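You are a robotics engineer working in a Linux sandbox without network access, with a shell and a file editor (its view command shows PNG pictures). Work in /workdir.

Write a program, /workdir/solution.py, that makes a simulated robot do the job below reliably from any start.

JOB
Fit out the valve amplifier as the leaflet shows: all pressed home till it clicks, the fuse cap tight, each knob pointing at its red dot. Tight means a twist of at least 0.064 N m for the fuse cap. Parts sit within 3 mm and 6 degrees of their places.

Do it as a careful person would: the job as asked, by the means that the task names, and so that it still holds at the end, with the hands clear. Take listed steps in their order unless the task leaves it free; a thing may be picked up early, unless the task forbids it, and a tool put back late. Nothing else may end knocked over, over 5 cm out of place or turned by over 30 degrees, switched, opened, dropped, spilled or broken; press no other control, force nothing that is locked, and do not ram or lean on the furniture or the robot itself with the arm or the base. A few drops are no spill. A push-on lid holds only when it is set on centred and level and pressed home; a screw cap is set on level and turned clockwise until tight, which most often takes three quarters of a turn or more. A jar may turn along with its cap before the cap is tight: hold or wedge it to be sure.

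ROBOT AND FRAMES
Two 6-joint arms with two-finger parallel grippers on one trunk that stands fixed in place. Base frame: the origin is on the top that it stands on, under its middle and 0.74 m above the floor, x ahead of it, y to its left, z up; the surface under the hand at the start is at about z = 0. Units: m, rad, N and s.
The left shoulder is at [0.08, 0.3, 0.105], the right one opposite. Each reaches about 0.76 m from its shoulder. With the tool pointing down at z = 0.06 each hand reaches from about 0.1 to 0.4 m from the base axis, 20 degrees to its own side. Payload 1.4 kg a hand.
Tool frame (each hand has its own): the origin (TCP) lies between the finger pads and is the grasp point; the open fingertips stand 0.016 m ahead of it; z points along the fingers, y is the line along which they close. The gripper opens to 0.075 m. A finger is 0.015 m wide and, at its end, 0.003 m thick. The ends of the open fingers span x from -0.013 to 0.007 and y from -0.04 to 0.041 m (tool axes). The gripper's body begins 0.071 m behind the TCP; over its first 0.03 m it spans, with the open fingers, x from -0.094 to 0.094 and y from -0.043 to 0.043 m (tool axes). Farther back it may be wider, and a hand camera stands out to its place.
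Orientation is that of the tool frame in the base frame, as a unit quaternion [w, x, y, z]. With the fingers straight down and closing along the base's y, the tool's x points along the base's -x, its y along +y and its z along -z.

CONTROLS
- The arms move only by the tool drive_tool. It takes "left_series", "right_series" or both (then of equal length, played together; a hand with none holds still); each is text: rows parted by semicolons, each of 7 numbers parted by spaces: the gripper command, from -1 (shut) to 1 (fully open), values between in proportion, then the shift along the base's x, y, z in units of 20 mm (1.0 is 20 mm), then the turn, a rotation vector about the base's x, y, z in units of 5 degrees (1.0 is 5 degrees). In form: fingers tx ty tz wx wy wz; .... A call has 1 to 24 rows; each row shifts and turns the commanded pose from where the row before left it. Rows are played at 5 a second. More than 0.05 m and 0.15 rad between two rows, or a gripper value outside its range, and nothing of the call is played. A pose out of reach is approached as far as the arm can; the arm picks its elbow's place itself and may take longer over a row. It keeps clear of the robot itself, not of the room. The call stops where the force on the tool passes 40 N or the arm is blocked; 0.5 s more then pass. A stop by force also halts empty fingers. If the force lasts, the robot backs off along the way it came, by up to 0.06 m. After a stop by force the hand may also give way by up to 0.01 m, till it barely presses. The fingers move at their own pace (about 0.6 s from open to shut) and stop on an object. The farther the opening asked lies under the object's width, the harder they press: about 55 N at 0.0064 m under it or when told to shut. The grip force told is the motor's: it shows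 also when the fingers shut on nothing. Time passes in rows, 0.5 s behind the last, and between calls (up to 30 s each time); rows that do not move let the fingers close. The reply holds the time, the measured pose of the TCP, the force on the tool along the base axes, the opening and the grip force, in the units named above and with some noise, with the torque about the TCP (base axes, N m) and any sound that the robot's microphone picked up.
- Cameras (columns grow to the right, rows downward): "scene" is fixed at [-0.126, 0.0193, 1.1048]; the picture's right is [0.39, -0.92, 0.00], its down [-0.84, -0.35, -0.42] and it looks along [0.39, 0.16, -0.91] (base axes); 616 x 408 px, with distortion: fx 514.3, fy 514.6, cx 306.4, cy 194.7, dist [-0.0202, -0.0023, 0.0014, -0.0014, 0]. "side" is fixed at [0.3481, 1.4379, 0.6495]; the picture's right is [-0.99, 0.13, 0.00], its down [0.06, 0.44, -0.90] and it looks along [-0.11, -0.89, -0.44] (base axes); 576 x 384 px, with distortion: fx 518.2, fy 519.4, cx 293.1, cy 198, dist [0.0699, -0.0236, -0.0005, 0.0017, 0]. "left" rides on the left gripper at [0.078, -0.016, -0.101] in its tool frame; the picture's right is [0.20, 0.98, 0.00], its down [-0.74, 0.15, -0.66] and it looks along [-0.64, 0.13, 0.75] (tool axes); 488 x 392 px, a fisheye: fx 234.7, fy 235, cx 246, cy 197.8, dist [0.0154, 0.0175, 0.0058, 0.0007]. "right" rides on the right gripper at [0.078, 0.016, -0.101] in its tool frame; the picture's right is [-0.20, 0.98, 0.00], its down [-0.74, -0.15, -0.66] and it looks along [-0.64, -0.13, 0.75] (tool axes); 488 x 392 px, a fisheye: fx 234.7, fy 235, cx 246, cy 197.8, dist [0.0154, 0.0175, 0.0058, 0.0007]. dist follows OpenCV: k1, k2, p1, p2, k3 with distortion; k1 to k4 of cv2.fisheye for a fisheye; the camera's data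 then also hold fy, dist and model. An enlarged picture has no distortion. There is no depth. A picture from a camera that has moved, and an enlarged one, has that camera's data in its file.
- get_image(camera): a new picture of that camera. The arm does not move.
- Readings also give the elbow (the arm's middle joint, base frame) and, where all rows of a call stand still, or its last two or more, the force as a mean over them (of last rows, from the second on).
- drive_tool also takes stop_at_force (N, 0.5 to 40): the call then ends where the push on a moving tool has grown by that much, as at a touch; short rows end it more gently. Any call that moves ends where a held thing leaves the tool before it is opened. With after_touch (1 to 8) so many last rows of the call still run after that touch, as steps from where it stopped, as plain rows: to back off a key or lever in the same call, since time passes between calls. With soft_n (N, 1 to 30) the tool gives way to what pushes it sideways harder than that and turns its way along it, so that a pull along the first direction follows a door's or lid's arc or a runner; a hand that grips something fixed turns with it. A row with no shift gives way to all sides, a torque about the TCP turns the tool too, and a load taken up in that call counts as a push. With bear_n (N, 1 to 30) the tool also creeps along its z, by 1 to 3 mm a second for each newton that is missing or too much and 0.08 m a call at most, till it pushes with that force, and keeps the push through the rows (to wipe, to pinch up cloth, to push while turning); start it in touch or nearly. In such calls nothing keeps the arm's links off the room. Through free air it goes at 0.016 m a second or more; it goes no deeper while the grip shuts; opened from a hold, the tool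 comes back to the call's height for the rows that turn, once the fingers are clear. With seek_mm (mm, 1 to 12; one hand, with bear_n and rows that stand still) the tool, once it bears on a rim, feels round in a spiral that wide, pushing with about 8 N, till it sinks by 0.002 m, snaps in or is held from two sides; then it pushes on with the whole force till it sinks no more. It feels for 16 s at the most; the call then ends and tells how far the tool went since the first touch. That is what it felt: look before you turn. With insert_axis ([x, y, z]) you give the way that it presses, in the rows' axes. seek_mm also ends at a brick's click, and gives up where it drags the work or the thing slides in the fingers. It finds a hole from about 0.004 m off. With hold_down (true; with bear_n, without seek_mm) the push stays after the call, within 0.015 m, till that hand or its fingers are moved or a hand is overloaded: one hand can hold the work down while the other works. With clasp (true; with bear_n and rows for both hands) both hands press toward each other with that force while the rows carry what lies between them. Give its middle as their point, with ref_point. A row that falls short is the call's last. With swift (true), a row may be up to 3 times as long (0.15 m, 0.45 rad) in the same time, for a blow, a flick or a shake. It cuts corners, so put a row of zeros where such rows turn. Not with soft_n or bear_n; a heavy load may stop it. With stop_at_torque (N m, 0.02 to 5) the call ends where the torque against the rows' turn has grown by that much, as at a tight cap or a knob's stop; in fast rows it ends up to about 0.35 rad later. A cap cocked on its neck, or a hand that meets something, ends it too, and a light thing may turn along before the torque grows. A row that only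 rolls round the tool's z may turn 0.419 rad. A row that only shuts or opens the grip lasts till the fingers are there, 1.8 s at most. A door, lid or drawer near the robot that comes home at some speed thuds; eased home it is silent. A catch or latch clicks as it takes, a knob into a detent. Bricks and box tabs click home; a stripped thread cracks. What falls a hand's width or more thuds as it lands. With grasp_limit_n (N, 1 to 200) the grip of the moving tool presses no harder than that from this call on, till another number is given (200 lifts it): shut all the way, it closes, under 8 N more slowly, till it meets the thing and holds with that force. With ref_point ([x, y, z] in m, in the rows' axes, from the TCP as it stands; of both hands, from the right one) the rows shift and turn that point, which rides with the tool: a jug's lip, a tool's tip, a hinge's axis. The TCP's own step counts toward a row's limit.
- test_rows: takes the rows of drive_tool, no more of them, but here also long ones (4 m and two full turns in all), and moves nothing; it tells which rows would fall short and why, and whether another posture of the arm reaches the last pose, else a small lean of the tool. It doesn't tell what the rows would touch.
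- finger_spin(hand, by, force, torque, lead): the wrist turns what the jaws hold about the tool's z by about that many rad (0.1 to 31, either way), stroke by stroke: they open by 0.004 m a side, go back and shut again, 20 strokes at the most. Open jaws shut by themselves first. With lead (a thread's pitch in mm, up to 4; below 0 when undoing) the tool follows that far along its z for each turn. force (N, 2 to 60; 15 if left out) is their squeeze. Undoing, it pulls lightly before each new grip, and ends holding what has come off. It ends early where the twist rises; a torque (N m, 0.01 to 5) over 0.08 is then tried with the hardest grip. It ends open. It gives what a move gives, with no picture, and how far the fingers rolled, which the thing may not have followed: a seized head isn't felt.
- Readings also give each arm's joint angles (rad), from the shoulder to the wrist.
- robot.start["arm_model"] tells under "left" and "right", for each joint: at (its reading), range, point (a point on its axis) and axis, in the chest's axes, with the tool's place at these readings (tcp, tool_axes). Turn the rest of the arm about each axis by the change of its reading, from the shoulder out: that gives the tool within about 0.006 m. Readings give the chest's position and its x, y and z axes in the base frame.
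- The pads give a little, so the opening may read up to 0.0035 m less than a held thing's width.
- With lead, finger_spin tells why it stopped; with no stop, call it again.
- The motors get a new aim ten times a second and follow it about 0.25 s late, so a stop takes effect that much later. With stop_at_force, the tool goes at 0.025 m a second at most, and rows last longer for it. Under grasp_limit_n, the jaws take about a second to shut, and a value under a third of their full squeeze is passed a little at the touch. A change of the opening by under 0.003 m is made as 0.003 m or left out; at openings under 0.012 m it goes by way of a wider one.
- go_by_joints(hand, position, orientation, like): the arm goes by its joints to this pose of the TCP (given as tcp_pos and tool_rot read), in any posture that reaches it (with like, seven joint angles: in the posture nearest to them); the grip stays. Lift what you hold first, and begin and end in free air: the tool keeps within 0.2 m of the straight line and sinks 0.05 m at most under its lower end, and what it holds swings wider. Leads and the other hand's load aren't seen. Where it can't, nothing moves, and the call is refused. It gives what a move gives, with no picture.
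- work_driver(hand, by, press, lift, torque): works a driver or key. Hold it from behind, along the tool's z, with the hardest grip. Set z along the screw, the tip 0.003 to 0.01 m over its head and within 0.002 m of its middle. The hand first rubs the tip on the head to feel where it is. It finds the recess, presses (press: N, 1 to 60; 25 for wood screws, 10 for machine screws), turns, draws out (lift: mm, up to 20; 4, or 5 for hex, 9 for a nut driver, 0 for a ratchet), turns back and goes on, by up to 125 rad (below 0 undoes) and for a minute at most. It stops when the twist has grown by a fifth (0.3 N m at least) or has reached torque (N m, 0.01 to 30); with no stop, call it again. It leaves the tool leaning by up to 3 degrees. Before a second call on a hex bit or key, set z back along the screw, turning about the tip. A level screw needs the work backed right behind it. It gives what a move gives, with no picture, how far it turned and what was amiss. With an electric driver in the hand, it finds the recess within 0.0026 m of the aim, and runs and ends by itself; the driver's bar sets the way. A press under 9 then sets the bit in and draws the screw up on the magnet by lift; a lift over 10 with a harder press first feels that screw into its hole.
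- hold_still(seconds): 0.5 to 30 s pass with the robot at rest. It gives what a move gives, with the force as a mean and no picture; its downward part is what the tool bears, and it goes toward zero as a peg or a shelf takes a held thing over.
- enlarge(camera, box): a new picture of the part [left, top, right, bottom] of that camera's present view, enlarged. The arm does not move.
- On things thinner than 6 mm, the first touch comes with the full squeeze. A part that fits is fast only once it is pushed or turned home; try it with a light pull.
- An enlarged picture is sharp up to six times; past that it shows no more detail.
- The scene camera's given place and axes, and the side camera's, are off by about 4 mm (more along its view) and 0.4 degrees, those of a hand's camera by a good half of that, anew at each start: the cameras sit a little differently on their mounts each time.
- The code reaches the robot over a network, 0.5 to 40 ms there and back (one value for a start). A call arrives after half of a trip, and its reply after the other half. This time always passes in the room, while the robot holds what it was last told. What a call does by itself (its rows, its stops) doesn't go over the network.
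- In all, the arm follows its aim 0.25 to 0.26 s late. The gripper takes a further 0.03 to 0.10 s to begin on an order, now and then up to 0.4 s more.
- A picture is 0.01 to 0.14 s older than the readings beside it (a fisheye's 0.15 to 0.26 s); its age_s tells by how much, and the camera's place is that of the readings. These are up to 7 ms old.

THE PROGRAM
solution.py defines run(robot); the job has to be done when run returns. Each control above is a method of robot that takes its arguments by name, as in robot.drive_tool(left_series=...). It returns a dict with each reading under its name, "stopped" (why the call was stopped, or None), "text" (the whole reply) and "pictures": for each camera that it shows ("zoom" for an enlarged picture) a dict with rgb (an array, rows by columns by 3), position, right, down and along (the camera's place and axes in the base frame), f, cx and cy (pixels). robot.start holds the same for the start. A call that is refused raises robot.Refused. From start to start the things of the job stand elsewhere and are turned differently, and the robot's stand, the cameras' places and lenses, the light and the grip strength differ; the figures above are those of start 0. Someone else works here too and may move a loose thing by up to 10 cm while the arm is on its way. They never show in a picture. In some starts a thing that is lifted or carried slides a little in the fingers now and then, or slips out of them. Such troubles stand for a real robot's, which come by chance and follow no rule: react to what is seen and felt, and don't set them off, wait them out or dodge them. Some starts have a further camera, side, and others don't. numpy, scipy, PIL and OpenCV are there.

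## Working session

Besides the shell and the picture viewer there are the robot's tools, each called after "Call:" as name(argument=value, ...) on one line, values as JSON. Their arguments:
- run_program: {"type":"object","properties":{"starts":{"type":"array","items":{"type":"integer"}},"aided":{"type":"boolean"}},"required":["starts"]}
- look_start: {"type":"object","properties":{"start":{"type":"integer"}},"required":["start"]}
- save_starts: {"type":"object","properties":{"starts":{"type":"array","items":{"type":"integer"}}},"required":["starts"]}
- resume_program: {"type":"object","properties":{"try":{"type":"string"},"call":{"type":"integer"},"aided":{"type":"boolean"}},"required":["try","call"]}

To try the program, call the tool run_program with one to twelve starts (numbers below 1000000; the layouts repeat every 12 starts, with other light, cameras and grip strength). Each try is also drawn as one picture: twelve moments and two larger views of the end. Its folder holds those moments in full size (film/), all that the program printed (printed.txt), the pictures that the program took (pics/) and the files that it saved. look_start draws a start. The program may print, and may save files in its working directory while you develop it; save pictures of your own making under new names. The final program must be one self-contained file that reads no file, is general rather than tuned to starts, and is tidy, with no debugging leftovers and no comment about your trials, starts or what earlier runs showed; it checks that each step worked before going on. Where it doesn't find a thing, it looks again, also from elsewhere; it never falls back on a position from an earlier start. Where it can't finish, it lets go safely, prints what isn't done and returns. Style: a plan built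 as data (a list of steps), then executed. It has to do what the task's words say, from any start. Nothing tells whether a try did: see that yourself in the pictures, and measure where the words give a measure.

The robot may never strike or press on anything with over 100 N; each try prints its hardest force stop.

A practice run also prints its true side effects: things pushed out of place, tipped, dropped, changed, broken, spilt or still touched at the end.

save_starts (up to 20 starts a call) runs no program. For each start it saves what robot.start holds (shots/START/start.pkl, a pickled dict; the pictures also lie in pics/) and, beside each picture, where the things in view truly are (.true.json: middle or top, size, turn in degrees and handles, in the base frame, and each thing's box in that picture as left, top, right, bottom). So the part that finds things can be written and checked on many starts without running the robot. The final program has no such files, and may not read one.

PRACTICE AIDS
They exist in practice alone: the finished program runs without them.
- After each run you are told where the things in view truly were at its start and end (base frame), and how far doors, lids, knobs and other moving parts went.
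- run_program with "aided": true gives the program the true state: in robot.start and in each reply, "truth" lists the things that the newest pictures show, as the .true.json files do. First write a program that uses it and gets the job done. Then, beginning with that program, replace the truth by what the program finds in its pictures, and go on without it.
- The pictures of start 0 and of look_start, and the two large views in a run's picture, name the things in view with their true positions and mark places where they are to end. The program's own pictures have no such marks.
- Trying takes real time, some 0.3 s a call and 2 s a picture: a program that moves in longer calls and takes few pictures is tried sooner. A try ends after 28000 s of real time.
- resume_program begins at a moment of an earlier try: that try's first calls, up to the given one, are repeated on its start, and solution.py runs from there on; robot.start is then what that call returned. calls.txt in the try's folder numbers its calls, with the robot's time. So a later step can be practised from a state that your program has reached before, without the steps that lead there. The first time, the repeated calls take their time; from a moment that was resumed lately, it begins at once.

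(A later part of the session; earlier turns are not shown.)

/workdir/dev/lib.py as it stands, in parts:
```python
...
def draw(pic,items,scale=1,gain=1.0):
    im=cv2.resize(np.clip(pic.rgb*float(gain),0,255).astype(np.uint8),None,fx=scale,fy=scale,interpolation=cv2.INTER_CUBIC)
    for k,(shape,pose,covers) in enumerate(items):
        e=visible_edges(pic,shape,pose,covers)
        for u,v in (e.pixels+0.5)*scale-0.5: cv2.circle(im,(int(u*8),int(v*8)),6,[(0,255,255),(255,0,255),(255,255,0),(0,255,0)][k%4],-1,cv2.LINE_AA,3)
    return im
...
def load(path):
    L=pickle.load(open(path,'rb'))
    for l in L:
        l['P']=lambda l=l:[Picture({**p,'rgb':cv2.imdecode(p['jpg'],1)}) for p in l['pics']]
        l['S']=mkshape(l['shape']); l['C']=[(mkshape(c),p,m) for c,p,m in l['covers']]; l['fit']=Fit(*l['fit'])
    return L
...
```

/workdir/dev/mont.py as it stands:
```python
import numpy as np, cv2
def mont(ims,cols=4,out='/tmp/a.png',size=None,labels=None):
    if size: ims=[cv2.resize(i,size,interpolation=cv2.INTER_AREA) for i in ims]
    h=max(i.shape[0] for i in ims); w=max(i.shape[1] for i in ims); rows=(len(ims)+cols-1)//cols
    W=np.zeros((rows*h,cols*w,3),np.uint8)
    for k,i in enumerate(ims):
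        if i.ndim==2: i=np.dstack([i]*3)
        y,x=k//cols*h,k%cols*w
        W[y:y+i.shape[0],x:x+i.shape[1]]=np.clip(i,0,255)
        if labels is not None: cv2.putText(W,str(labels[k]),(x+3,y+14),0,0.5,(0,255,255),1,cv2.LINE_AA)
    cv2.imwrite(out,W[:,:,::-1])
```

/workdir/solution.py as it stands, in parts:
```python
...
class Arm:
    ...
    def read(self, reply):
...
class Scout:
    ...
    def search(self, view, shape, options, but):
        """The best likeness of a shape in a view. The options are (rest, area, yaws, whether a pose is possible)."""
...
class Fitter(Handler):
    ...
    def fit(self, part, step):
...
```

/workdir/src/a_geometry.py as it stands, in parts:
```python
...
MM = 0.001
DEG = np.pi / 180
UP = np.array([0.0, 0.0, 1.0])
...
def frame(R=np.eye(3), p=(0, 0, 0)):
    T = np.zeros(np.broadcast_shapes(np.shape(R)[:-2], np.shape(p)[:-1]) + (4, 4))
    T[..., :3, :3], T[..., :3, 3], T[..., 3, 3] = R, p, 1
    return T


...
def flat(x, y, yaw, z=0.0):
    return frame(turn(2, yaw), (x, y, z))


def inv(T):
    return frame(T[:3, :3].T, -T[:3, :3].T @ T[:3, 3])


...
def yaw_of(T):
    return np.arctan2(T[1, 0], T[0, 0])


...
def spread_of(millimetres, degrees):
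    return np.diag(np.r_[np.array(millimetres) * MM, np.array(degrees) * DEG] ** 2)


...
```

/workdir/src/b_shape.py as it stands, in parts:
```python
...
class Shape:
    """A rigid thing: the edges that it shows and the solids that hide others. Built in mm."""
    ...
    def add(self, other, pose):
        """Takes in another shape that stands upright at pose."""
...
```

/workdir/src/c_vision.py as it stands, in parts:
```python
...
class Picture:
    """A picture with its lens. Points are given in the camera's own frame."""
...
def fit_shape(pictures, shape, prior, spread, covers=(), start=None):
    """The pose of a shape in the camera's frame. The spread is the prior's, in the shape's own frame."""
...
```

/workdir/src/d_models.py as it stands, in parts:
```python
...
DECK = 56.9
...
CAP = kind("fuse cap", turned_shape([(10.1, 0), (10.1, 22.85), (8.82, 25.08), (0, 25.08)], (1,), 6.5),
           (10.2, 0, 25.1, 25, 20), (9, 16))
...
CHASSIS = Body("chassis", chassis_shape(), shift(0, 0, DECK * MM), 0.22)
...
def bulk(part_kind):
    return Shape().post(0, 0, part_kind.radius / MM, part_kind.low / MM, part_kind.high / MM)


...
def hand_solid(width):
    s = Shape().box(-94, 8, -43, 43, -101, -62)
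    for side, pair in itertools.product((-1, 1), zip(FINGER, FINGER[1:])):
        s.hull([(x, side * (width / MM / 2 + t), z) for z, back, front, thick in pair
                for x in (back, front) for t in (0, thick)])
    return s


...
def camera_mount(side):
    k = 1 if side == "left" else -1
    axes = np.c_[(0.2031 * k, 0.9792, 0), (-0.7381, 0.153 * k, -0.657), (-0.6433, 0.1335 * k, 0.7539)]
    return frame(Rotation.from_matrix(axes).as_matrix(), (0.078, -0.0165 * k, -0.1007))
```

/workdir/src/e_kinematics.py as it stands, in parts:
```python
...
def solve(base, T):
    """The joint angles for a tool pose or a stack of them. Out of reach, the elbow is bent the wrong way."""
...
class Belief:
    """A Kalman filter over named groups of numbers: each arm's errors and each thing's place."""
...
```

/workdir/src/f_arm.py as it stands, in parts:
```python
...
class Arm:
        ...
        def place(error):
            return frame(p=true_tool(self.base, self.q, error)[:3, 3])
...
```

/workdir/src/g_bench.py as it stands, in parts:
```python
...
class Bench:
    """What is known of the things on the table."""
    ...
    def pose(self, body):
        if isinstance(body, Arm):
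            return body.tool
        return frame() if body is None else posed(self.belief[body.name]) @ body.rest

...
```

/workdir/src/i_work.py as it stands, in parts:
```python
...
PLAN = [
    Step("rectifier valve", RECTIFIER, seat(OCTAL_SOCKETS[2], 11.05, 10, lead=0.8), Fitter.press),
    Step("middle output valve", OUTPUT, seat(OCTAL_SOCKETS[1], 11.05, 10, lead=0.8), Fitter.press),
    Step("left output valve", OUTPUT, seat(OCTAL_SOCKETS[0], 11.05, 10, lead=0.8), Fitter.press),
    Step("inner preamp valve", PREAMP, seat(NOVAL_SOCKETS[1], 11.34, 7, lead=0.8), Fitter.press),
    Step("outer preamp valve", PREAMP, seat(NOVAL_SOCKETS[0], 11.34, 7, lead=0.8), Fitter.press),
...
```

View /tmp/a.png

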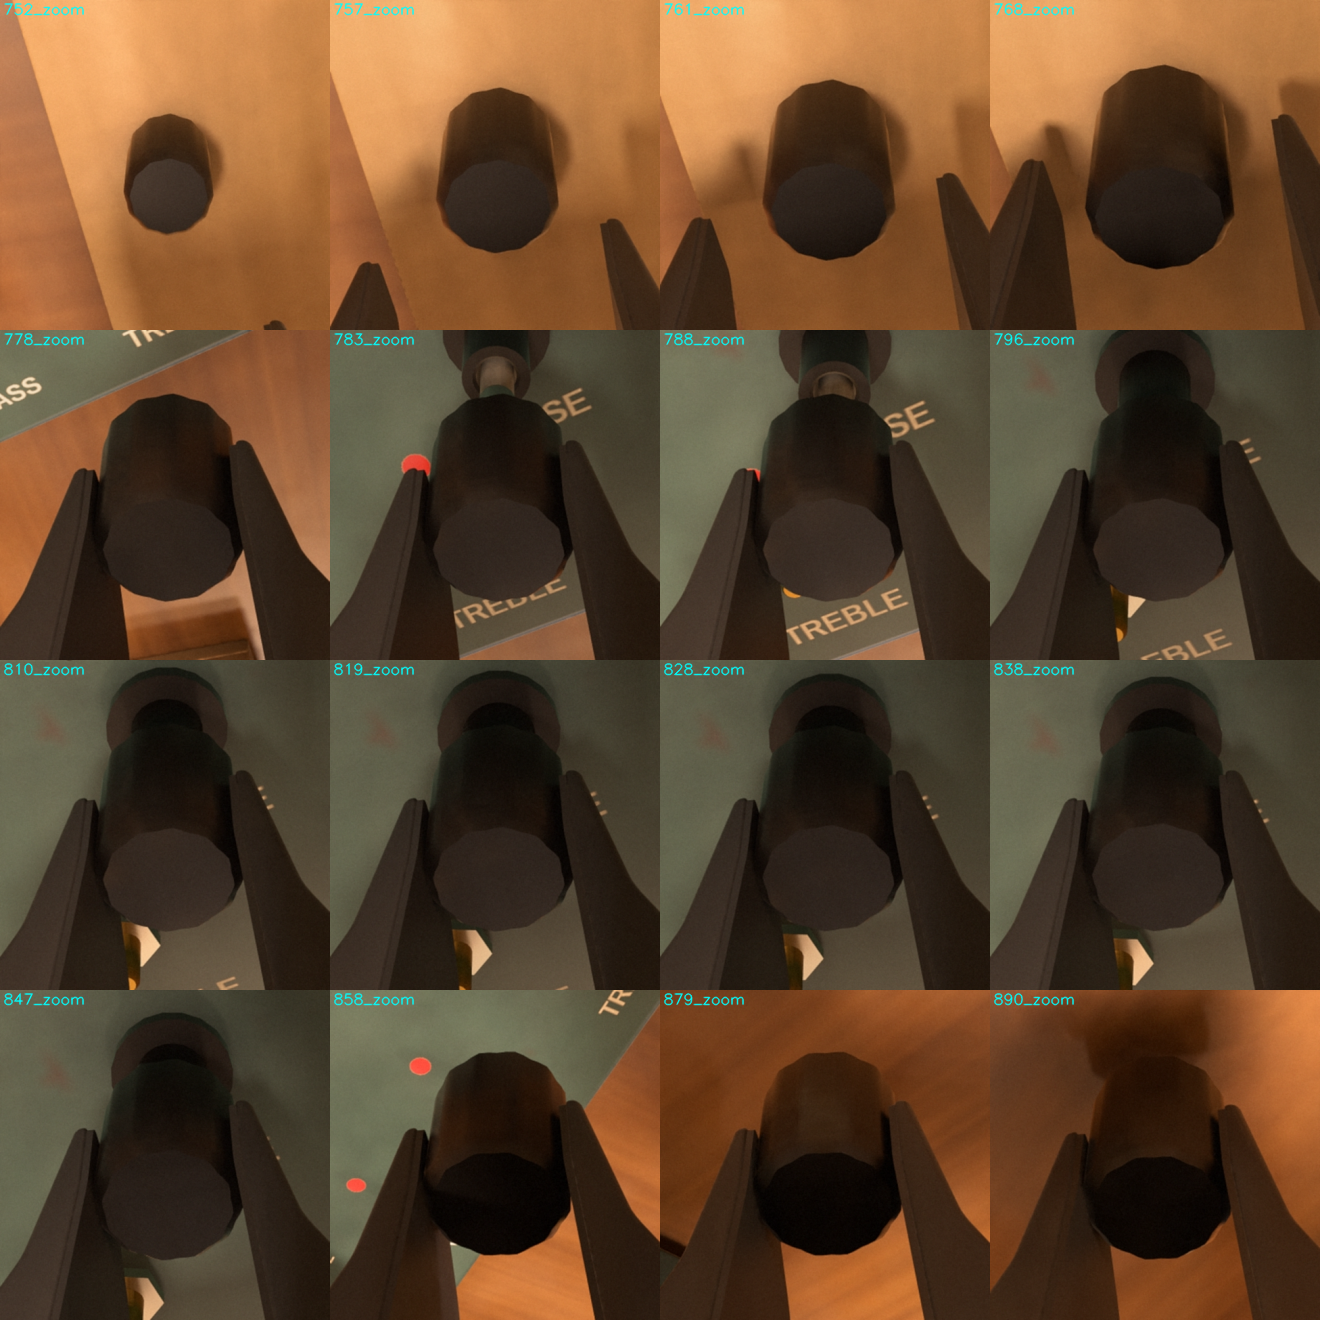

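View /tmp/b.png

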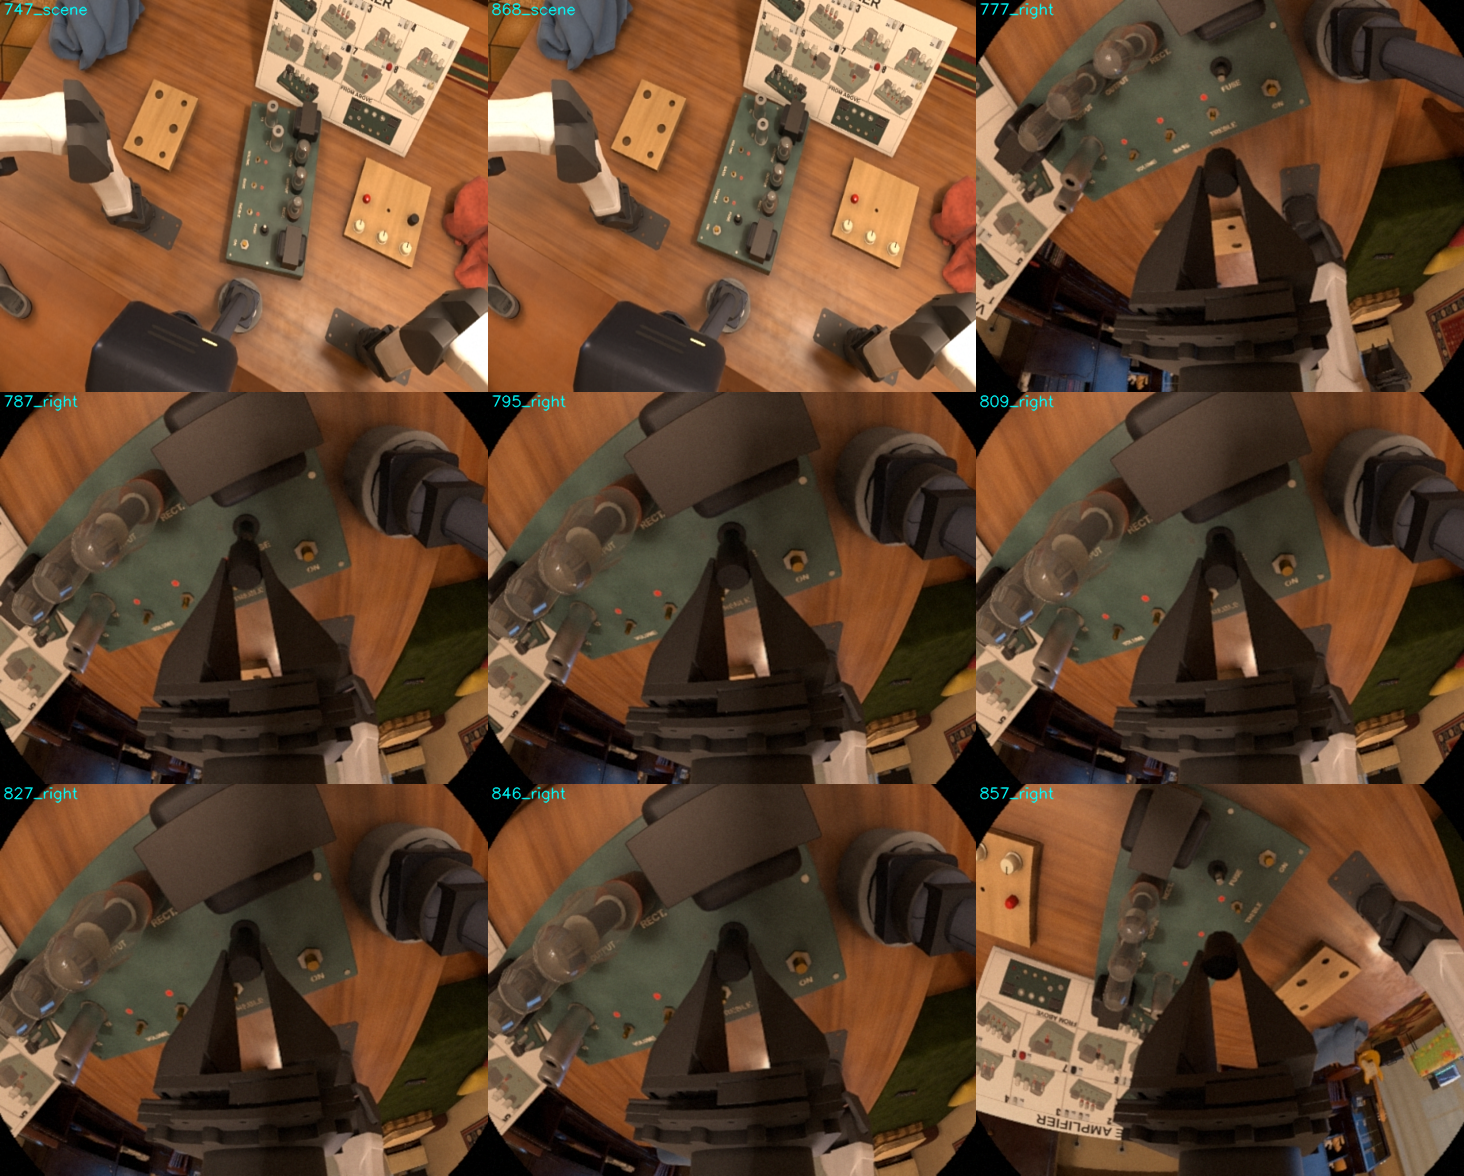

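```bash
cd /workdir/dev; cat ../runs/032_start200/pics/846_right.json; echo; cat ../runs/032_start200/pics/847_zoom.json; echo; cat > off.py <<'E'
from lib import *
import json
def pic(run,name):
    d=json.load(open(f'/workdir/runs/{run}/pics/{name}.json')); d['rgb']=cv2.imread(f'/workdir/runs/{run}/pics/{name}.png')[:,:,::-1].copy()
    return Picture(d)
def names(run):
    return sorted([os.path.basename(f)[:-4] for f in glob.glob(f'/workdir/runs/{run}/pics/*.png')],key=lambda n:int(n.split('_')[0]))
E
python - <<'E'
from off import *
run='032_start200'; N=names(run)
b=Bench(Belief())
C=flat(.247,.021,-166*DEG,DECK*MM)
sh=Shape().add(CHASSIS.shape,frame())
for st in PLAN[:7]: sh.add(bulk(st.kind),st.place.pose)
M=camera_mount('right'); goal=PLAN[8].place.pose; ims=[]
for n in ['782_right','787_right','795_right','809_right','818_right','827_right','837_right','846_right']:
    w=pic(run,n); z=pic(run,N[N.index(n)+1])
    cov=[(hand_solid(0.019),inv(M),MM)]
    f=fit_shape([w],sh,inv(w.pose)@C,spread_of((12,12,12),(3,3,3)),cov)
    f=fit_shape([w,z],sh,f.pose,spread_of((2,2,2),(1,1,1)),cov,f.pose)
    tool=inv(f.pose@goal)@inv(M)
    R=tool[:3,:3]; prior=f.pose@goal@frame(p=tool[:3,3]-CAP.hold*UP)
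    g=fit_shape([z],CAP.shape,prior,spread_of((2,2,2),(3,3,3)),cov)
    P=inv(f.pose@goal)@g.pose
    print(n,f'share {f.share:.2f} {g.share:.2f} tcp',(tool[:3,3]/MM).round(1),'cap',(P[:3,3]/MM).round(1),'tilt',(P[:2,2]/DEG).round(1),'chassis',((w.pose@f.pose)[:3,3]/MM).round(1),round(yaw_of(w.pose@f.pose)/DEG,1), 'q',solve(np.array([.06,-.3,.105]),w.pose@inv(M)).round(2))
    ims.append(draw(z,[(CAP.shape,g.pose,cov),(sh,f.pose,cov)],1,2.2))
mont(ims,4,size=(380,380))
E
```

```text
{"position": [0.1144, -0.0506, 0.203], "right": [-0.9786, 0.2057, -0.0078], "down": [0.1477, 0.7287, 0.6687], "along": [0.1432, 0.6533, -0.7435], "f": 234.7, "cx": 246.0, "cy": 197.8, "fy": 235.0, "dist": [0.0154, 0.0175, 0.0058, 0.0007], "model": "fisheye", "age_s": 0.175}
{"position": [0.1144, -0.0506, 0.203], "right": [-0.9786, 0.2057, -0.0078], "down": [0.1477, 0.7287, 0.6687], "along": [0.1432, 0.6533, -0.7435], "f": 1384.5, "cx": 256.3, "cy": 396.3, "age_s": 0.182}
782_right share 0.58 0.61 tcp [ 1.   0.4 55.6] cap [ 1.2  1.2 30.7] tilt [-0.6 -0.9] chassis [233.1  48.6  65. ] -165.1 q [ 1.38  0.33  1.39  1.34 -0.   -0.19]
787_right share 0.56 0.64 tcp [-0.4 -0.2 46.2] cap [-0.6  0.4 21.3] tilt [ 0.3 -0.4] chassis [232.5  48.2  65. ] -165.1 q [ 1.38  0.32  1.44  1.28  0.01 -0.18]
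795_right share 0.54 0.56 tcp [ 0.8 -0.7 32. ] cap [ 0.8 -0.1  7.2] tilt [0.1 0. ] chassis [233.3  45.7  64.7] -165.2 q [ 1.38  0.31  1.5   1.22 -0.   -0.19]
809_right share 0.26 0.57 tcp [ 0.1  7.4 28.8] cap [1.  6.2 4.2] tilt [-2.   4.3] chassis [233.1  47.4  67.7] -166.3 q [ 1.37  0.32  1.52  1.21 -0.01 -0.19]
818_right share 0.54 0.56 tcp [ 0.  -0.1 26. ] cap [0.2 0.7 1.3] tilt [-0.3 -0.3] chassis [233.1  46.5  64.4] -165.2 q [ 1.37  0.33  1.5   1.22 -0.01 -0.19]
827_right share 0.54 0.55 tcp [ 0.1 -0.3 26. ] cap [0.2 0.7 1.3] tilt [-0.1 -0.5] chassis [232.9  46.4  64. ] -165.2 q [ 1.38  0.35  1.48  1.24 -0.   -0.19]
837_right share 0.54 0.55 tcp [-0.  -0.5 26. ] cap [0.2 0.6 1.3] tilt [-0.3 -0.4] chassis [233.1  46.4  63.5] -165.2 q [ 1.38  0.37  1.46  1.26  0.   -0.19]
846_right share 0.55 0.54 tcp [-0.2 -0.9 26. ] cap [0.1 0.5 1. ] tilt [-0.4 -0.8] chassis [232.8  46.2  63. ] -165.2 q [ 1.38  0.4   1.42  1.3   0.01 -0.19]
```

View /tmp/a.png

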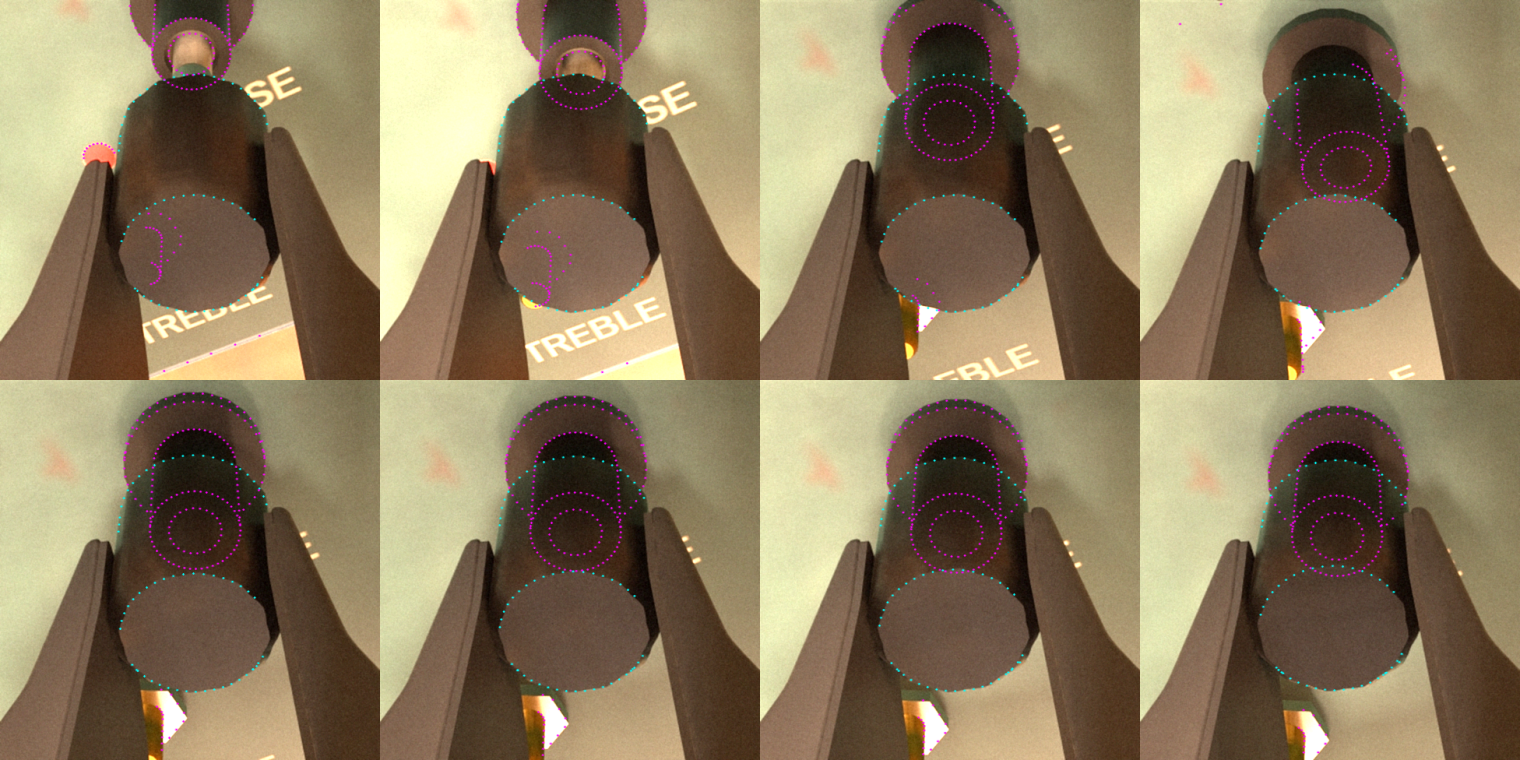

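View /workdir/runs/032_start211/film.png

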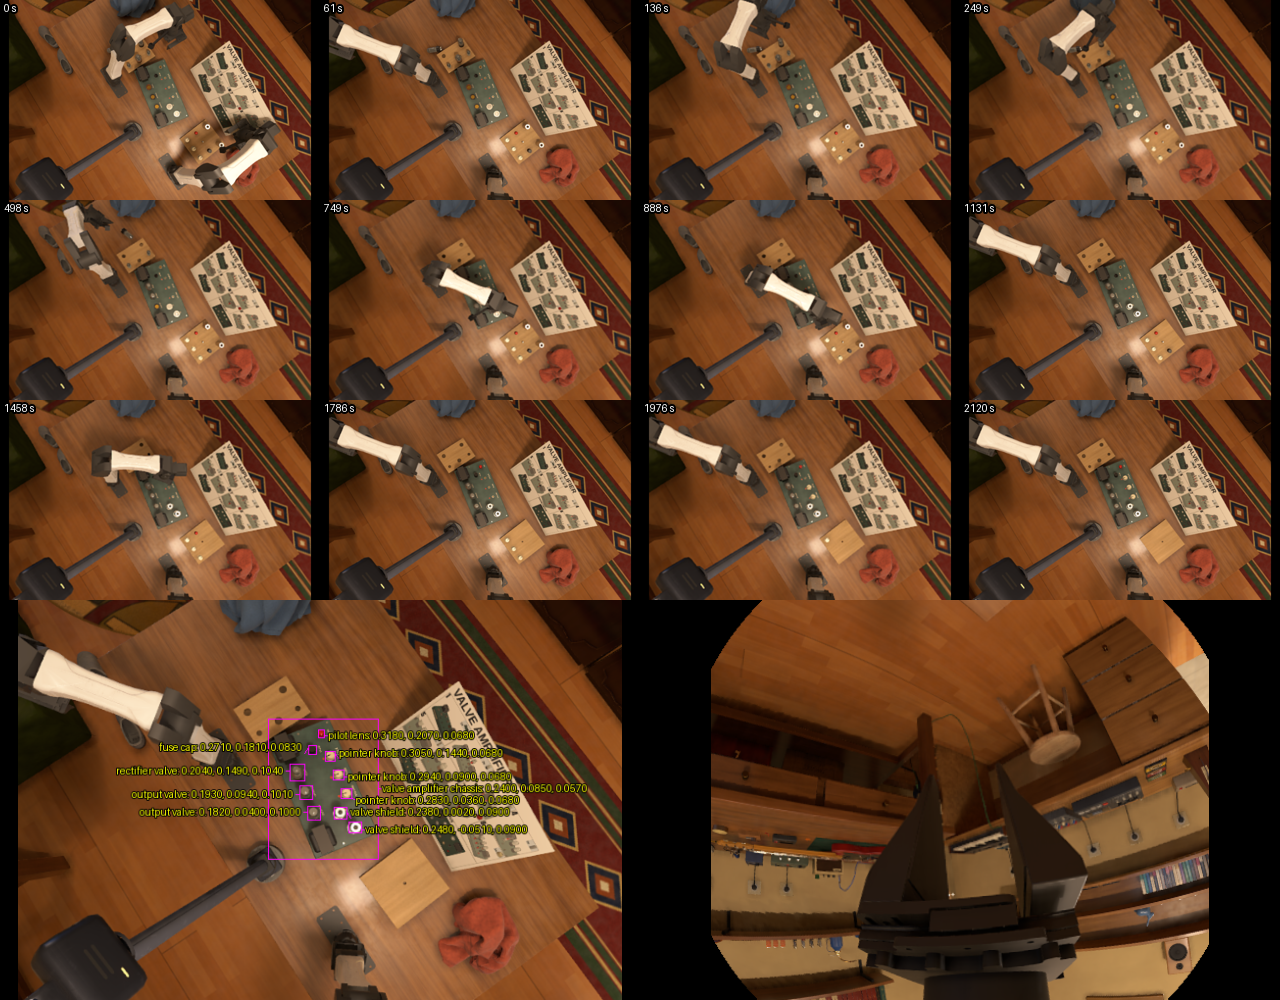

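```bash
cd /workdir; python - <<'E'
import glob,re
for f in sorted(glob.glob('runs/02[4-9]*/printed.txt')+glob.glob('runs/03[01]*/printed.txt')):
    s=open(f).read()
    m=re.search(r'carry_out\(fuse cap\)(.*?)carry_out\(tight',s,re.S)
    if not m: continue
    t=m.group(1); t=t[t.rfind(' fit('):]
    P=re.findall(r'push ([\d.]+)( stir \S+)? @\d+ \[\s*(\S+)\s+(\S+)\s+(\S+?)\s*\]',t)
    print(f[5:17],' '.join(f"{'S' if p[1] else ''}{'!' if p[0]=='4' else ''}{p[4]}" for p in P), '| xy',P[-1][2:4] if P else '')
E
cat > dev/r200.py <<'E'
import numpy as np
def run(robot):
    def show(r,tag):
        T=[t for t in r.get('truth',[]) if 'chassis' in t['name'] or 'cap' in t['name']]
        print(tag,r['time'],r['right_tcp_pos'],r['right_contact_force'],r['right_gripper_width'],[l for l in r['text'].split('\n') if 'heard' in l or 'stopped' in l],[(t['name'][:10],t['centre'],t['yaw'],t['tilt']) for t in T])
    show(robot.get_image(camera='right'),'start')
    for k in range(12):
        show(robot.drive_tool(right_series='-1 0 0 0.25 0 0 0'),'up')
        if k%2: show(robot.get_image(camera='right'),'pic')
E
cp dev/r200.py solution.py
```

```text
024_start48/ 2.8 2.6 2.6 S2.3 2.3 2.3 S2.8 2.8 2.8 S0.8 0.6 0.6 !0.3 | xy ('-0.9', '0.6')
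024_start49/ 2.3 2. 1.8 S2.1 2.1 2.2 S0.6 0.5 0.4 !0.1 | xy ('0.3', '-1.4')
024_start50/ 2.6 2.5 2.5 S2.3 2.4 2.4 S3. 2.9 2.9 S0.6 0.5 0.5 !0.1 | xy ('0.3', '-0.5')
024_start52/ 2.8 2.7 2.6 S2.6 2.5 2.5 S2.8 2.7 2.6 S2.6 2.6 2.5 S2.9 2.9 2.8 S0.8 0.8 0.8 S0.5 0.5 0.5 !0.3 | xy ('-0.6', '0.')
024_start53/ 3.1 2.8 2.8 S2.6 2.6 2.5 S2.8 2.8 2.8 S0.9 0.8 0.6 !0.5 | xy ('-0.9', '0.3')
024_start54/ 2.8 2.5 2.4 S2.4 2.4 2.4 S0.8 0.6 0.6 !0.4 | xy ('-0.2', '0.1')
024_start57/ 3.1 2.9 2.9 S0.6 0.4 0.5 !0.3 | xy ('-1.7', '-0.5')
029_start103 2.1 2.2 2.1 S1.9 1.9 1.9 S2.9 2.9 2.8 S2.9 2.9 2.7 S0.6 0.5 0.4 !0.3 | xy ('-0.9', '-0.2')
029_start104 3.4 2.2 2. 2. S-0.2 -0.2 -0.4 !-0.8 | xy ('0.5', '0.5')
029_start105 3. 3. 2.8 S0.8 0.8 0.7 S0.6 0.6 0.5 !0.4 | xy ('-1.1', '-0.1')
029_start106 3.5 2.4 0.9 -0.1 -0.1 -0.1 !-0.4 | xy ('0.1', '0.1')
029_start107 -3.1 -4.8 -6.2 !-8. | xy ('2.3', '13.6')
029_start108 2.8 2.7 2.5 S2.5 2.5 2.3 S3. 3.1 3. S3.1 3.1 3. S0.7 0.6 0.5 !0.4 | xy ('-1.', '-0.7')
029_start109 2.4 2.3 2.4 S0. -0.1 -0.2 !-0.3 | xy ('-0.9', '-0.8')
029_start110 2.4 2.2 2.3 S2.2 2.2 2.1 S2.7 2.8 2.8 S0.5 0.4 0.4 !0.2 | xy ('-1.', '0.3')
029_start112 2.7 2.6 2.5 S2.6 2.6 2.5 S2.8 2.8 2.8 S2.9 2.9 2.8 S0.8 0.7 0.6 !0.4 | xy ('-1.', '0.4')
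029_start113 3.1 2.4 2.4 S2.4 2.5 2.4 S2.7 2.7 2.6 S2.8 2.8 2.6 S0.8 0.7 0.6 !0.5 | xy ('-0.5', '-0.')
029_start114 2.9 2.2 2.2 S-0.2 -0.2 -0.3 !-0.5 | xy ('-0.', '-0.')
030_start107 0.7 0.6 0.5 !0.2 | xy ('-0.1', '-1.2')
030_start111 2.5 2.4 2.1 S2.4 2.4 2.3 S2.9 2.8 3.1 S2.7 2.7 2.6 S2.7 2.6 2.8 S2.8 2.8 2.8 S2.9 2.9 2.7 S0.9 0.8 0.8 S0.4 0.4 0.2 !-0.1 | xy ('-0.1', '-0.9')
030_start115 2.1 2.4 2.3 S-0.2 -0.3 -0.4 !-0.6 | xy ('-0.3', '-0.7')
030_start116 3.2 3.1 3.1 S0.9 0.8 0.7 !0.4 | xy ('-0.', '-0.9')
030_start117 2.4 2.3 2.2 S-0.1 -0.3 -0.3 !-0.5 | xy ('-0.3', '-0.4')
030_start118 2.6 2.3 2.2 S2.2 2.2 2.2 S0.3 0.2 0.2 !0.1 | xy ('0.1', '-0.1')
030_start119 3.2 3.1 3. S0.7 0.6 0.5 !0.3 | xy ('-0.3', '-1.3')
030_start120 3. 2.9 2.9 S2.6 2.6 2.6 S3.1 3.2 3. S1. 0.8 0.8 S0.8 0.7 0.6 !0.4 | xy ('-1.2', '0.2')
030_start121 0.2 -0.2 -0.3 !-0.7 | xy ('-0.8', '-0.9')
030_start122 2.5 2.4 2.3 S0. 0. -0.1 !-0.3 | xy ('-0.6', '0.2')
030_start123 2.9 2.8 2.6 S0.3 0.2 0.1 !-0.3 | xy ('-0.6', '-0.8')
030_start124 3. 3. 2.8 S2.7 2.8 2.7 S3. 3. 2.9 S2.9 2.9 2.9 S1. 0.9 0.8 S0.8 0.8 0.7 S0.7 0.7 0.7 !0.5 | xy ('-1.1', '0.2')
031_start125 2.9 2.7 2.7 S0.3 0.2 0.2 !0.1 | xy ('-0.4', '0.1')
031_start127 2.5 2.3 2. S2.1 2.1 -0.5 -0.4 -0.5 !-0.8 | xy ('-0.3', '-0.5')
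031_start128 2.8 2.4 2.4 S0.4 0.3 0.2 !-0.1 | xy ('0.1', '-0.')
031_start129 3.5 2.4 2.4 2.3 S0. -0.1 -0.1 !-0.3 | xy ('-0.3', '0.')
```

Call:
resume_program(try="032_start200", call=804, aided=true)

```text
start 200: the program crashed; ended at 984 s after 1 calls; force stops 1, the hardest at 40 N; side effects: va fuse cap is still touched; picture: runs/033_start200/film.png
truly, at the start (base frame, m): valve amplifier chassis middle [0.247, 0.021, 0.057], turned -166.0 degrees; ceramic fuse middle [0.324, -0.249, 0.024], turned -88.0 degrees; output valve middle [0.198, 0.381, 0.052], turned -87.0 degrees; output valve middle [0.317, 0.387, 0.052], turned -87.0 degrees; rectifier valve middle [0.261, 0.314, 0.056], turned -87.0 degrees; preamp valve middle [0.196, 0.311, 0.042], turned -87.0 degrees; valve shield middle [0.384, -0.188, 0.052], turned -88.0 degrees; preamp valve middle [0.326, 0.317, 0.042], turned -87.0 degrees; valve shield middle [0.388, -0.304, 0.052], turned -88.0 degrees; pointer knob middle [0.26, -0.193, 0.029], turned -88.0 degrees; pointer knob middle [0.262, -0.251, 0.029], turned -88.0 degrees; pointer knob middle [0.264, -0.309, 0.029], turned -88.0 degrees; fuse cap middle [0.326, -0.306, 0.033], turned -88.0 degrees; pilot lens middle [0.322, -0.191, 0.029], turned -88.0 degrees; amplifier parts board middle [0.324, -0.249, 0.01], turned -88.0 degrees; valve block middle [0.259, 0.349, 0.01], turned -87.0 degrees
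truly, at the end (base frame, m): valve amplifier chassis middle [0.248, 0.024, 0.057], turned -167.0 degrees; output valve middle [0.259, -0.023, 0.101], turned -77.0 degrees; output valve middle [0.313, -0.01, 0.1], turned -106.0 degrees; rectifier valve middle [0.204, -0.037, 0.104], turned -92.0 degrees; preamp valve middle [0.368, 0.088, 0.09], turned 29.0 degrees; valve shield middle [0.368, 0.088, 0.09], turned -92.0 degrees; preamp valve middle [0.324, 0.056, 0.09], turned -121.0 degrees; valve shield middle [0.324, 0.056, 0.09], turned -2.0 degrees; pointer knob middle [0.26, -0.193, 0.029], turned -88.0 degrees; pointer knob middle [0.262, -0.251, 0.029], turned -88.0 degrees; pointer knob middle [0.264, -0.309, 0.029], turned -88.0 degrees; fuse cap middle [0.148, 0.012, 0.087], turned -8.0 degrees; pilot lens middle [0.322, -0.191, 0.029], turned -88.0 degrees; amplifier parts board middle [0.324, -0.249, 0.01], turned -88.0 degrees; valve block middle [0.259, 0.349, 0.01], turned -87.0 degrees; amplifier leaflet middle [0.551, -0.039, 0.133], turned -89.0 degrees
Traceback (most recent call last):
  File "solution.py", line 6, in run
    show(robot.get_image(camera='right'),'start')
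    ~~~~^^^^^^^^^^^^^^^^^^^^^^^^^^^^^^^^^^^^^^^^^
  File "solution.py", line 5, in show
    print(tag,r['time'],r['right_tcp_pos'],r['right_contact_force'],r['right_gripper_width'],[l for l in r['text'].split('\n') if 'heard' in l or 'stopped' in l],[(t['name'][:10],t['centre'],t['yaw'],t['tilt']) for t in T])
              ~^^^^^^^^
KeyError: 'time'
```

```bash
cd /workdir; cat > dev/r200.py <<'E'
def run(robot):
    def show(r,tag):
        T=[t for t in r.get('truth',[]) if 'chassis' in t['name'] or 'cap' in t['name']]
        print(tag,r.get('right_tcp_pos'),r.get('right_contact_force'),r.get('right_gripper_width'),[l[:80] for l in r['text'].split('\n') if 'heard' in l or 'stopped' in l],[(t['centre'],t['yaw'],t['tilt']) for t in T] if tag!='up' else '')
    print(robot.start['text'][:700])
    show(robot.get_image(camera='right'),'start')
    for k in range(6):
        show(robot.drive_tool(right_series='-1 0 0 0.5 0 0 0'),'up')
        show(robot.get_image(camera='right'),'pic')
E
cp dev/r200.py solution.py
```

```text
(no output)
```

Call:
resume_program(try="032_start200", call=804, aided=true)

```text
start 200: the program ran to its end; ended at 989 s after 13 calls; force stops 0; side effects: va fuse cap is still touched; picture: runs/034_start200/film.png
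truly, at the start (base frame, m): valve amplifier chassis middle [0.247, 0.021, 0.057], turned -166.0 degrees; ceramic fuse middle [0.324, -0.249, 0.024], turned -88.0 degrees; output valve middle [0.198, 0.381, 0.052], turned -87.0 degrees; output valve middle [0.317, 0.387, 0.052], turned -87.0 degrees; rectifier valve middle [0.261, 0.314, 0.056], turned -87.0 degrees; preamp valve middle [0.196, 0.311, 0.042], turned -87.0 degrees; valve shield middle [0.384, -0.188, 0.052], turned -88.0 degrees; preamp valve middle [0.326, 0.317, 0.042], turned -87.0 degrees; valve shield middle [0.388, -0.304, 0.052], turned -88.0 degrees; pointer knob middle [0.26, -0.193, 0.029], turned -88.0 degrees; pointer knob middle [0.262, -0.251, 0.029], turned -88.0 degrees; pointer knob middle [0.264, -0.309, 0.029], turned -88.0 degrees; fuse cap middle [0.326, -0.306, 0.033], turned -88.0 degrees; pilot lens middle [0.322, -0.191, 0.029], turned -88.0 degrees; amplifier parts board middle [0.324, -0.249, 0.01], turned -88.0 degrees; valve block middle [0.259, 0.349, 0.01], turned -87.0 degrees
truly, at the end (base frame, m): valve amplifier chassis middle [0.248, 0.026, 0.057], turned -167.0 degrees; output valve middle [0.259, -0.021, 0.101], turned -78.0 degrees; output valve middle [0.313, -0.009, 0.1], turned -107.0 degrees; rectifier valve middle [0.204, -0.034, 0.104], turned -93.0 degrees; valve shield middle [0.369, 0.089, 0.09], turned -93.0 degrees; preamp valve middle [0.325, 0.057, 0.09], turned -121.0 degrees; valve shield middle [0.325, 0.057, 0.09], turned -2.0 degrees; pointer knob middle [0.26, -0.193, 0.029], turned -88.0 degrees; pointer knob middle [0.262, -0.251, 0.029], turned -88.0 degrees; pointer knob middle [0.264, -0.309, 0.029], turned -88.0 degrees; fuse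 cap middle [0.148, 0.016, 0.087], turned -8.0 degrees; pilot lens middle [0.322, -0.191, 0.029], turned -88.0 degrees; amplifier parts board middle [0.324, -0.249, 0.01], turned -88.0 degrees; valve block middle [0.259, 0.349, 0.01], turned -87.0 degrees; amplifier leaflet middle [0.551, -0.039, 0.133], turned -89.0 degrees
time: 984.0
left_tcp_pos: [-0.1088, 0.5323, 0.2815]
left_tool_rot: [-0.113, 0.863, -0.442, -0.217]
left_contact_force: [-0.4, -0.5, -0.9]
left_ft_torque: [-0.01, -0.01, 0.0]
left_gripper_width: 0.0344
left_finger_force: 0.1
left_joint angles: [-2.203, -0.054, 0.0, 1.251, 1.45, 1.566, -0.005]
left_elbow: [0.057, 0.305, 0.3691]
right_tcp_pos: [0.134, 0.0312, 0.1027]
right_tool_rot: [-0.055, -0.698, 0.713, -0.042]
right_contact_force: [-2.8, -9.9, -14.1]
right_ft_torque: [0.23, -0.54, 0.03]
right_gripper_width: 0.02
right_finger_force: 54.2
right_joint angles: [1.377, 0.572, 0.0, 1.206, 1.501, 1.578, -0.171]
right_elbow: [0.091, -0.1399, 0.3271]
right joints allow a turn about the tool's z of: 
start None None None [] [([0.248, 0.024, 0.057], -167.0, 0), ([0.148, 0.012, 0.087], -8.0, 1)]
up [0.1338, 0.0332, 0.1033] [-1.7, -5.7, -16.9] 0.02 [] 
pic None None None [] [([0.248, 0.025, 0.057], -167.0, 0), ([0.148, 0.014, 0.087], -9.0, 1)]
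up [0.1337, 0.0343, 0.1033] [-2.6, -5.1, -16.3] 0.02 [] 
pic None None None [] [([0.248, 0.026, 0.057], -167.0, 0), ([0.148, 0.015, 0.087], -9.0, 1)]
up [0.1339, 0.0347, 0.1039] [-1.5, 0.0, -14.8] 0.02 [] 
pic None None None [] [([0.248, 0.026, 0.057], -167.0, 0), ([0.148, 0.015, 0.087], -8.0, 1)]
up [0.1339, 0.0347, 0.1036] [-2.8, -3.0, -16.6] 0.0202 [] 
pic None None None [] [([0.248, 0.026, 0.057], -167.0, 0), ([0.148, 0.015, 0.087], -8.0, 1)]
up [0.1336, 0.0347, 0.104] [-0.1, -1.9, -15.1] 0.0202 [] 
pic None None None [] [([0.248, 0.026, 0.057], -167.0, 0), ([0.148, 0.015, 0.087], -8.0, 1)]
up [0.134, 0.0346, 0.1041] [-1.9, -2.2, -17.6] 0.0202 [] 
pic None None None [] [([0.248, 0.026, 0.057], -167.0, 0), ([0.148, 0.016, 0.087], -8.0, 1)]
```

```bash
cd /workdir; cp dev/fallback_032.py solution.py; cat runs/034_start200/printed.txt | cut -c1-220
```

```text
time: 984.0
left_tcp_pos: [-0.1088, 0.5323, 0.2815]
left_tool_rot: [-0.113, 0.863, -0.442, -0.217]
left_contact_force: [-0.4, -0.5, -0.9]
left_ft_torque: [-0.01, -0.01, 0.0]
left_gripper_width: 0.0344
left_finger_force: 0.1
left_joint angles: [-2.203, -0.054, 0.0, 1.251, 1.45, 1.566, -0.005]
left_elbow: [0.057, 0.305, 0.3691]
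right_tcp_pos: [0.134, 0.0312, 0.1027]
right_tool_rot: [-0.055, -0.698, 0.713, -0.042]
right_contact_force: [-2.8, -9.9, -14.1]
right_ft_torque: [0.23, -0.54, 0.03]
right_gripper_width: 0.02
right_finger_force: 54.2
right_joint angles: [1.377, 0.572, 0.0, 1.206, 1.501, 1.578, -0.171]
right_elbow: [0.091, -0.1399, 0.3271]
right joints allow a turn about the tool's z of: 
start None None None [] [([0.248, 0.024, 0.057], -167.0, 0), ([0.148, 0.012, 0.087], -8.0, 1)]
up [0.1338, 0.0332, 0.1033] [-1.7, -5.7, -16.9] 0.02 [] 
pic None None None [] [([0.248, 0.025, 0.057], -167.0, 0), ([0.148, 0.014, 0.087], -9.0, 1)]
up [0.1337, 0.0343, 0.1033] [-2.6, -5.1, -16.3] 0.02 [] 
pic None None None [] [([0.248, 0.026, 0.057], -167.0, 0), ([0.148, 0.015, 0.087], -9.0, 1)]
up [0.1339, 0.0347, 0.1039] [-1.5, 0.0, -14.8] 0.02 [] 
pic None None None [] [([0.248, 0.026, 0.057], -167.0, 0), ([0.148, 0.015, 0.087], -8.0, 1)]
up [0.1339, 0.0347, 0.1036] [-2.8, -3.0, -16.6] 0.0202 [] 
pic None None None [] [([0.248, 0.026, 0.057], -167.0, 0), ([0.148, 0.015, 0.087], -8.0, 1)]
up [0.1336, 0.0347, 0.104] [-0.1, -1.9, -15.1] 0.0202 [] 
pic None None None [] [([0.248, 0.026, 0.057], -167.0, 0), ([0.148, 0.015, 0.087], -8.0, 1)]
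up [0.134, 0.0346, 0.1041] [-1.9, -2.2, -17.6] 0.0202 [] 
pic None None None [] [([0.248, 0.026, 0.057], -167.0, 0), ([0.148, 0.016, 0.087], -8.0, 1)]
```

```bash
cd /workdir; cmp solution.py dev/fallback_032.py && echo "solution.py is the clean build"; cd dev; python - <<'E'
from off import *
for run in ('032_start211','032_start201'):
    N=names(run); sc=[n for n in N if 'scene' in n]; print(run,sc[:14]); 
    print(' '.join(n for n in N if 150<int(n.split('_')[0])<480))
E
```

```text
solution.py is the clean build
032_start211 ['000_scene', '025_scene', '028_scene', '031_scene', '034_scene', '036_scene', '064_scene', '183_scene', '278_scene', '322_scene', '395_scene', '551_scene', '636_scene', '774_scene']
178_left 179_zoom 183_scene 186_left 187_zoom 190_left 191_zoom 198_left 199_zoom 205_left 206_zoom 218_left 219_zoom 222_left 223_zoom 230_left 231_zoom 243_left 244_zoom 274_left 275_zoom 278_scene 282_left 283_zoom 287_left 288_zoom 294_left 295_zoom 302_left 303_zoom 317_left 318_zoom 319_zoom 322_scene 326_left 327_zoom 331_left 332_zoom 335_left 336_zoom 341_left 342_zoom 345_left 346_zoom 349_left 350_zoom 355_left 356_zoom 360_left 361_zoom 367_left 368_zoom 374_left 375_zoom 390_left 391_zoom 392_zoom 395_scene 398_left 399_zoom 402_left 403_zoom 406_left 407_zoom 411_left 412_zoom 415_left 416_zoom 422_left 423_zoom 429_left 430_zoom 441_left 442_zoom 446_left 447_zoom 453_left 454_zoom 472_left 473_zoom 477_left 478_zoom
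032_start201 ['000_scene', '025_scene', '028_scene', '031_scene', '034_scene', '036_scene', '066_scene', '221_scene', '309_scene', '350_scene', '516_scene', '603_scene', '680_scene', '769_scene']
157_right 158_zoom 162_right 163_zoom 169_right 170_zoom 186_right 187_zoom 217_right 218_zoom 221_scene 226_right 227_zoom 230_right 231_zoom 239_right 240_zoom 246_right 247_zoom 258_right 259_zoom 263_right 264_zoom 270_right 271_zoom 305_right 306_zoom 309_scene 314_left 315_zoom 319_left 320_zoom 325_left 326_zoom 330_left 331_zoom 345_left 346_zoom 347_zoom 350_scene 354_left 355_zoom 362_right 363_zoom 370_left 371_zoom 375_left 376_zoom 380_left 381_zoom 387_left 388_zoom 393_left 394_zoom 406_left 407_zoom 411_left 412_zoom 419_left 420_zoom 440_right 441_zoom 444_right 445_zoom 448_right 449_zoom 455_right 456_zoom 465_right 466_zoom 469_right 470_zoom 474_right 475_zoom
```

```bash
cd /workdir/dev; python - <<'E'
from off import *
import json
L=[('032_start211',n) for n in ['302_left','303_zoom','317_left','322_scene','374_left','375_zoom','390_left','395_scene','429_left','430_zoom','441_left','442_zoom']]+[('032_start201',n) for n in ['330_left','331_zoom','345_left','350_scene']]
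mont([pic(*l).rgb for l in L],4,size=(380,320),labels=[l[0][-3:]+' '+l[1] for l in L])
E
cd ../runs; awk '$1>=268 && $1<=400' 032_start211/calls.txt | awk '{printf "%s:%s:%s ", $1,$2,substr($4,1,1)} END{print ""}' | fold -w 220; echo;  awk '$1>=290 && $1<=325' 032_start201/calls.txt | awk '{printf "%s:%s:%s ", $1,$2,substr($4,1,1)} END{print ""}' | fold -w 220; grep -c "held thing left" 02[4-9]*/printed.txt 030*/printed.txt | grep -v ":0"
```

```text
268:358.0:d 269:358.8:d 270:359.5:d 271:359.5:g 272:359.5:e 273:360.9:d 274:362.0:d 275:362.9:d 276:364.3:d 277:365.4:d 278:367.1:d 279:368.2:d 280:369.4:d 281:370.3:d 282:373.2:d 283:377.4:d 284:378.2:d 285:378.2:g 286:
378.5:e 287:378.7:e 288:384.2:d 289:387.0:d 290:387.0:g 291:392.9:d 292:394.7:d 293:395.4:d 294:395.4:g 295:395.5:e 296:395.8:t 297:400.3:d 298:401.0:d 299:401.1:g 300:401.4:e 301:404.2:d 302:404.9:d 303:404.9:g 304:405.
3:e 305:433.3:d 306:435.4:d 307:436.2:d 308:436.2:g 309:436.5:e 310:441.6:d 311:442.3:d 312:442.3:g 313:442.4:e 314:446.8:d 315:447.5:d 316:447.5:g 317:447.6:e 318:473.0:t 319:474.6:d 320:475.3:d 321:475.3:g 322:475.4:e 
323:477.1:t 324:478.0:d 325:478.8:d 326:478.8:g 327:478.8:e 328:480.2:d 329:480.9:d 330:481.6:d 331:482.4:d 332:483.1:d 333:483.1:g 334:483.1:e 335:484.5:d 336:485.3:d 337:486.0:d 338:486.7:d 339:487.4:d 340:487.5:g 341:
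487.5:e 342:488.4:d 343:490.1:d 344:491.0:d 345:492.3:d 346:493.4:d 347:496.1:d 348:497.2:d 349:498.3:d 350:499.4:d 351:503.0:d 352:508.6:d 353:510.9:d 354:511.6:d 355:511.6:g 356:511.9:e 357:512.1:e 358:517.7:d 359:520.
4:d 360:520.4:g 361:525.0:d 362:525.7:d 363:525.7:g 364:526.0:e 365:531.4:d 366:532.2:d 367:532.2:g 368:532.5:e 369:536.9:d 370:537.6:d 371:537.7:g 372:538.0:e 373:566.6:d 374:567.3:d 375:567.3:g 376:567.3:e 377:571.3:d 
378:572.0:d 379:572.0:g 380:572.0:e 381:573.3:d 382:574.0:d 383:574.8:d 384:575.5:d 385:576.2:d 386:576.2:g 387:576.3:e 388:577.7:d 389:578.4:d 390:579.2:d 391:579.9:d 392:580.6:d 393:580.6:g 394:580.7:e 395:581.9:d 396:
582.6:d 397:583.4:d 398:584.1:d 399:585.6:d 400:586.5:d 

290:484.3:d 291:485.0:d 292:485.8:d 293:485.8:g 294:485.8:e 295:487.5:d 296:488.2:d 297:488.9:d 298:489.0:g 299:489.0:e 300:490.1:d 301:491.3:d 302:492.2:d 303:493.3:d 304:494.5:d 305:498.1:d 306:499.3:d 307:500.4:d 308:
501.5:d 309:504.9:d 310:509.8:d 311:510.6:d 312:510.6:g 313:510.9:e 314:511.1:e 315:516.8:d 316:518.4:d 317:518.4:g 318:524.4:d 319:529.0:d 320:529.7:d 321:529.7:g 322:530.1:e 323:535.9:d 324:540.5:d 325:545.8:d 
024_start51/printed.txt:2
024_start58/printed.txt:2
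025_start60/printed.txt:13
025_start62/printed.txt:7
026_start61/printed.txt:10
026_start63/printed.txt:7
026_start64/printed.txt:10
026_start67/printed.txt:11
026_start68/printed.txt:10
026_start69/printed.txt:9
028_start72/printed.txt:7
028_start74/printed.txt:5
028_start79/printed.txt:1
028_start81/printed.txt:4
030_start118/printed.txt:2
```

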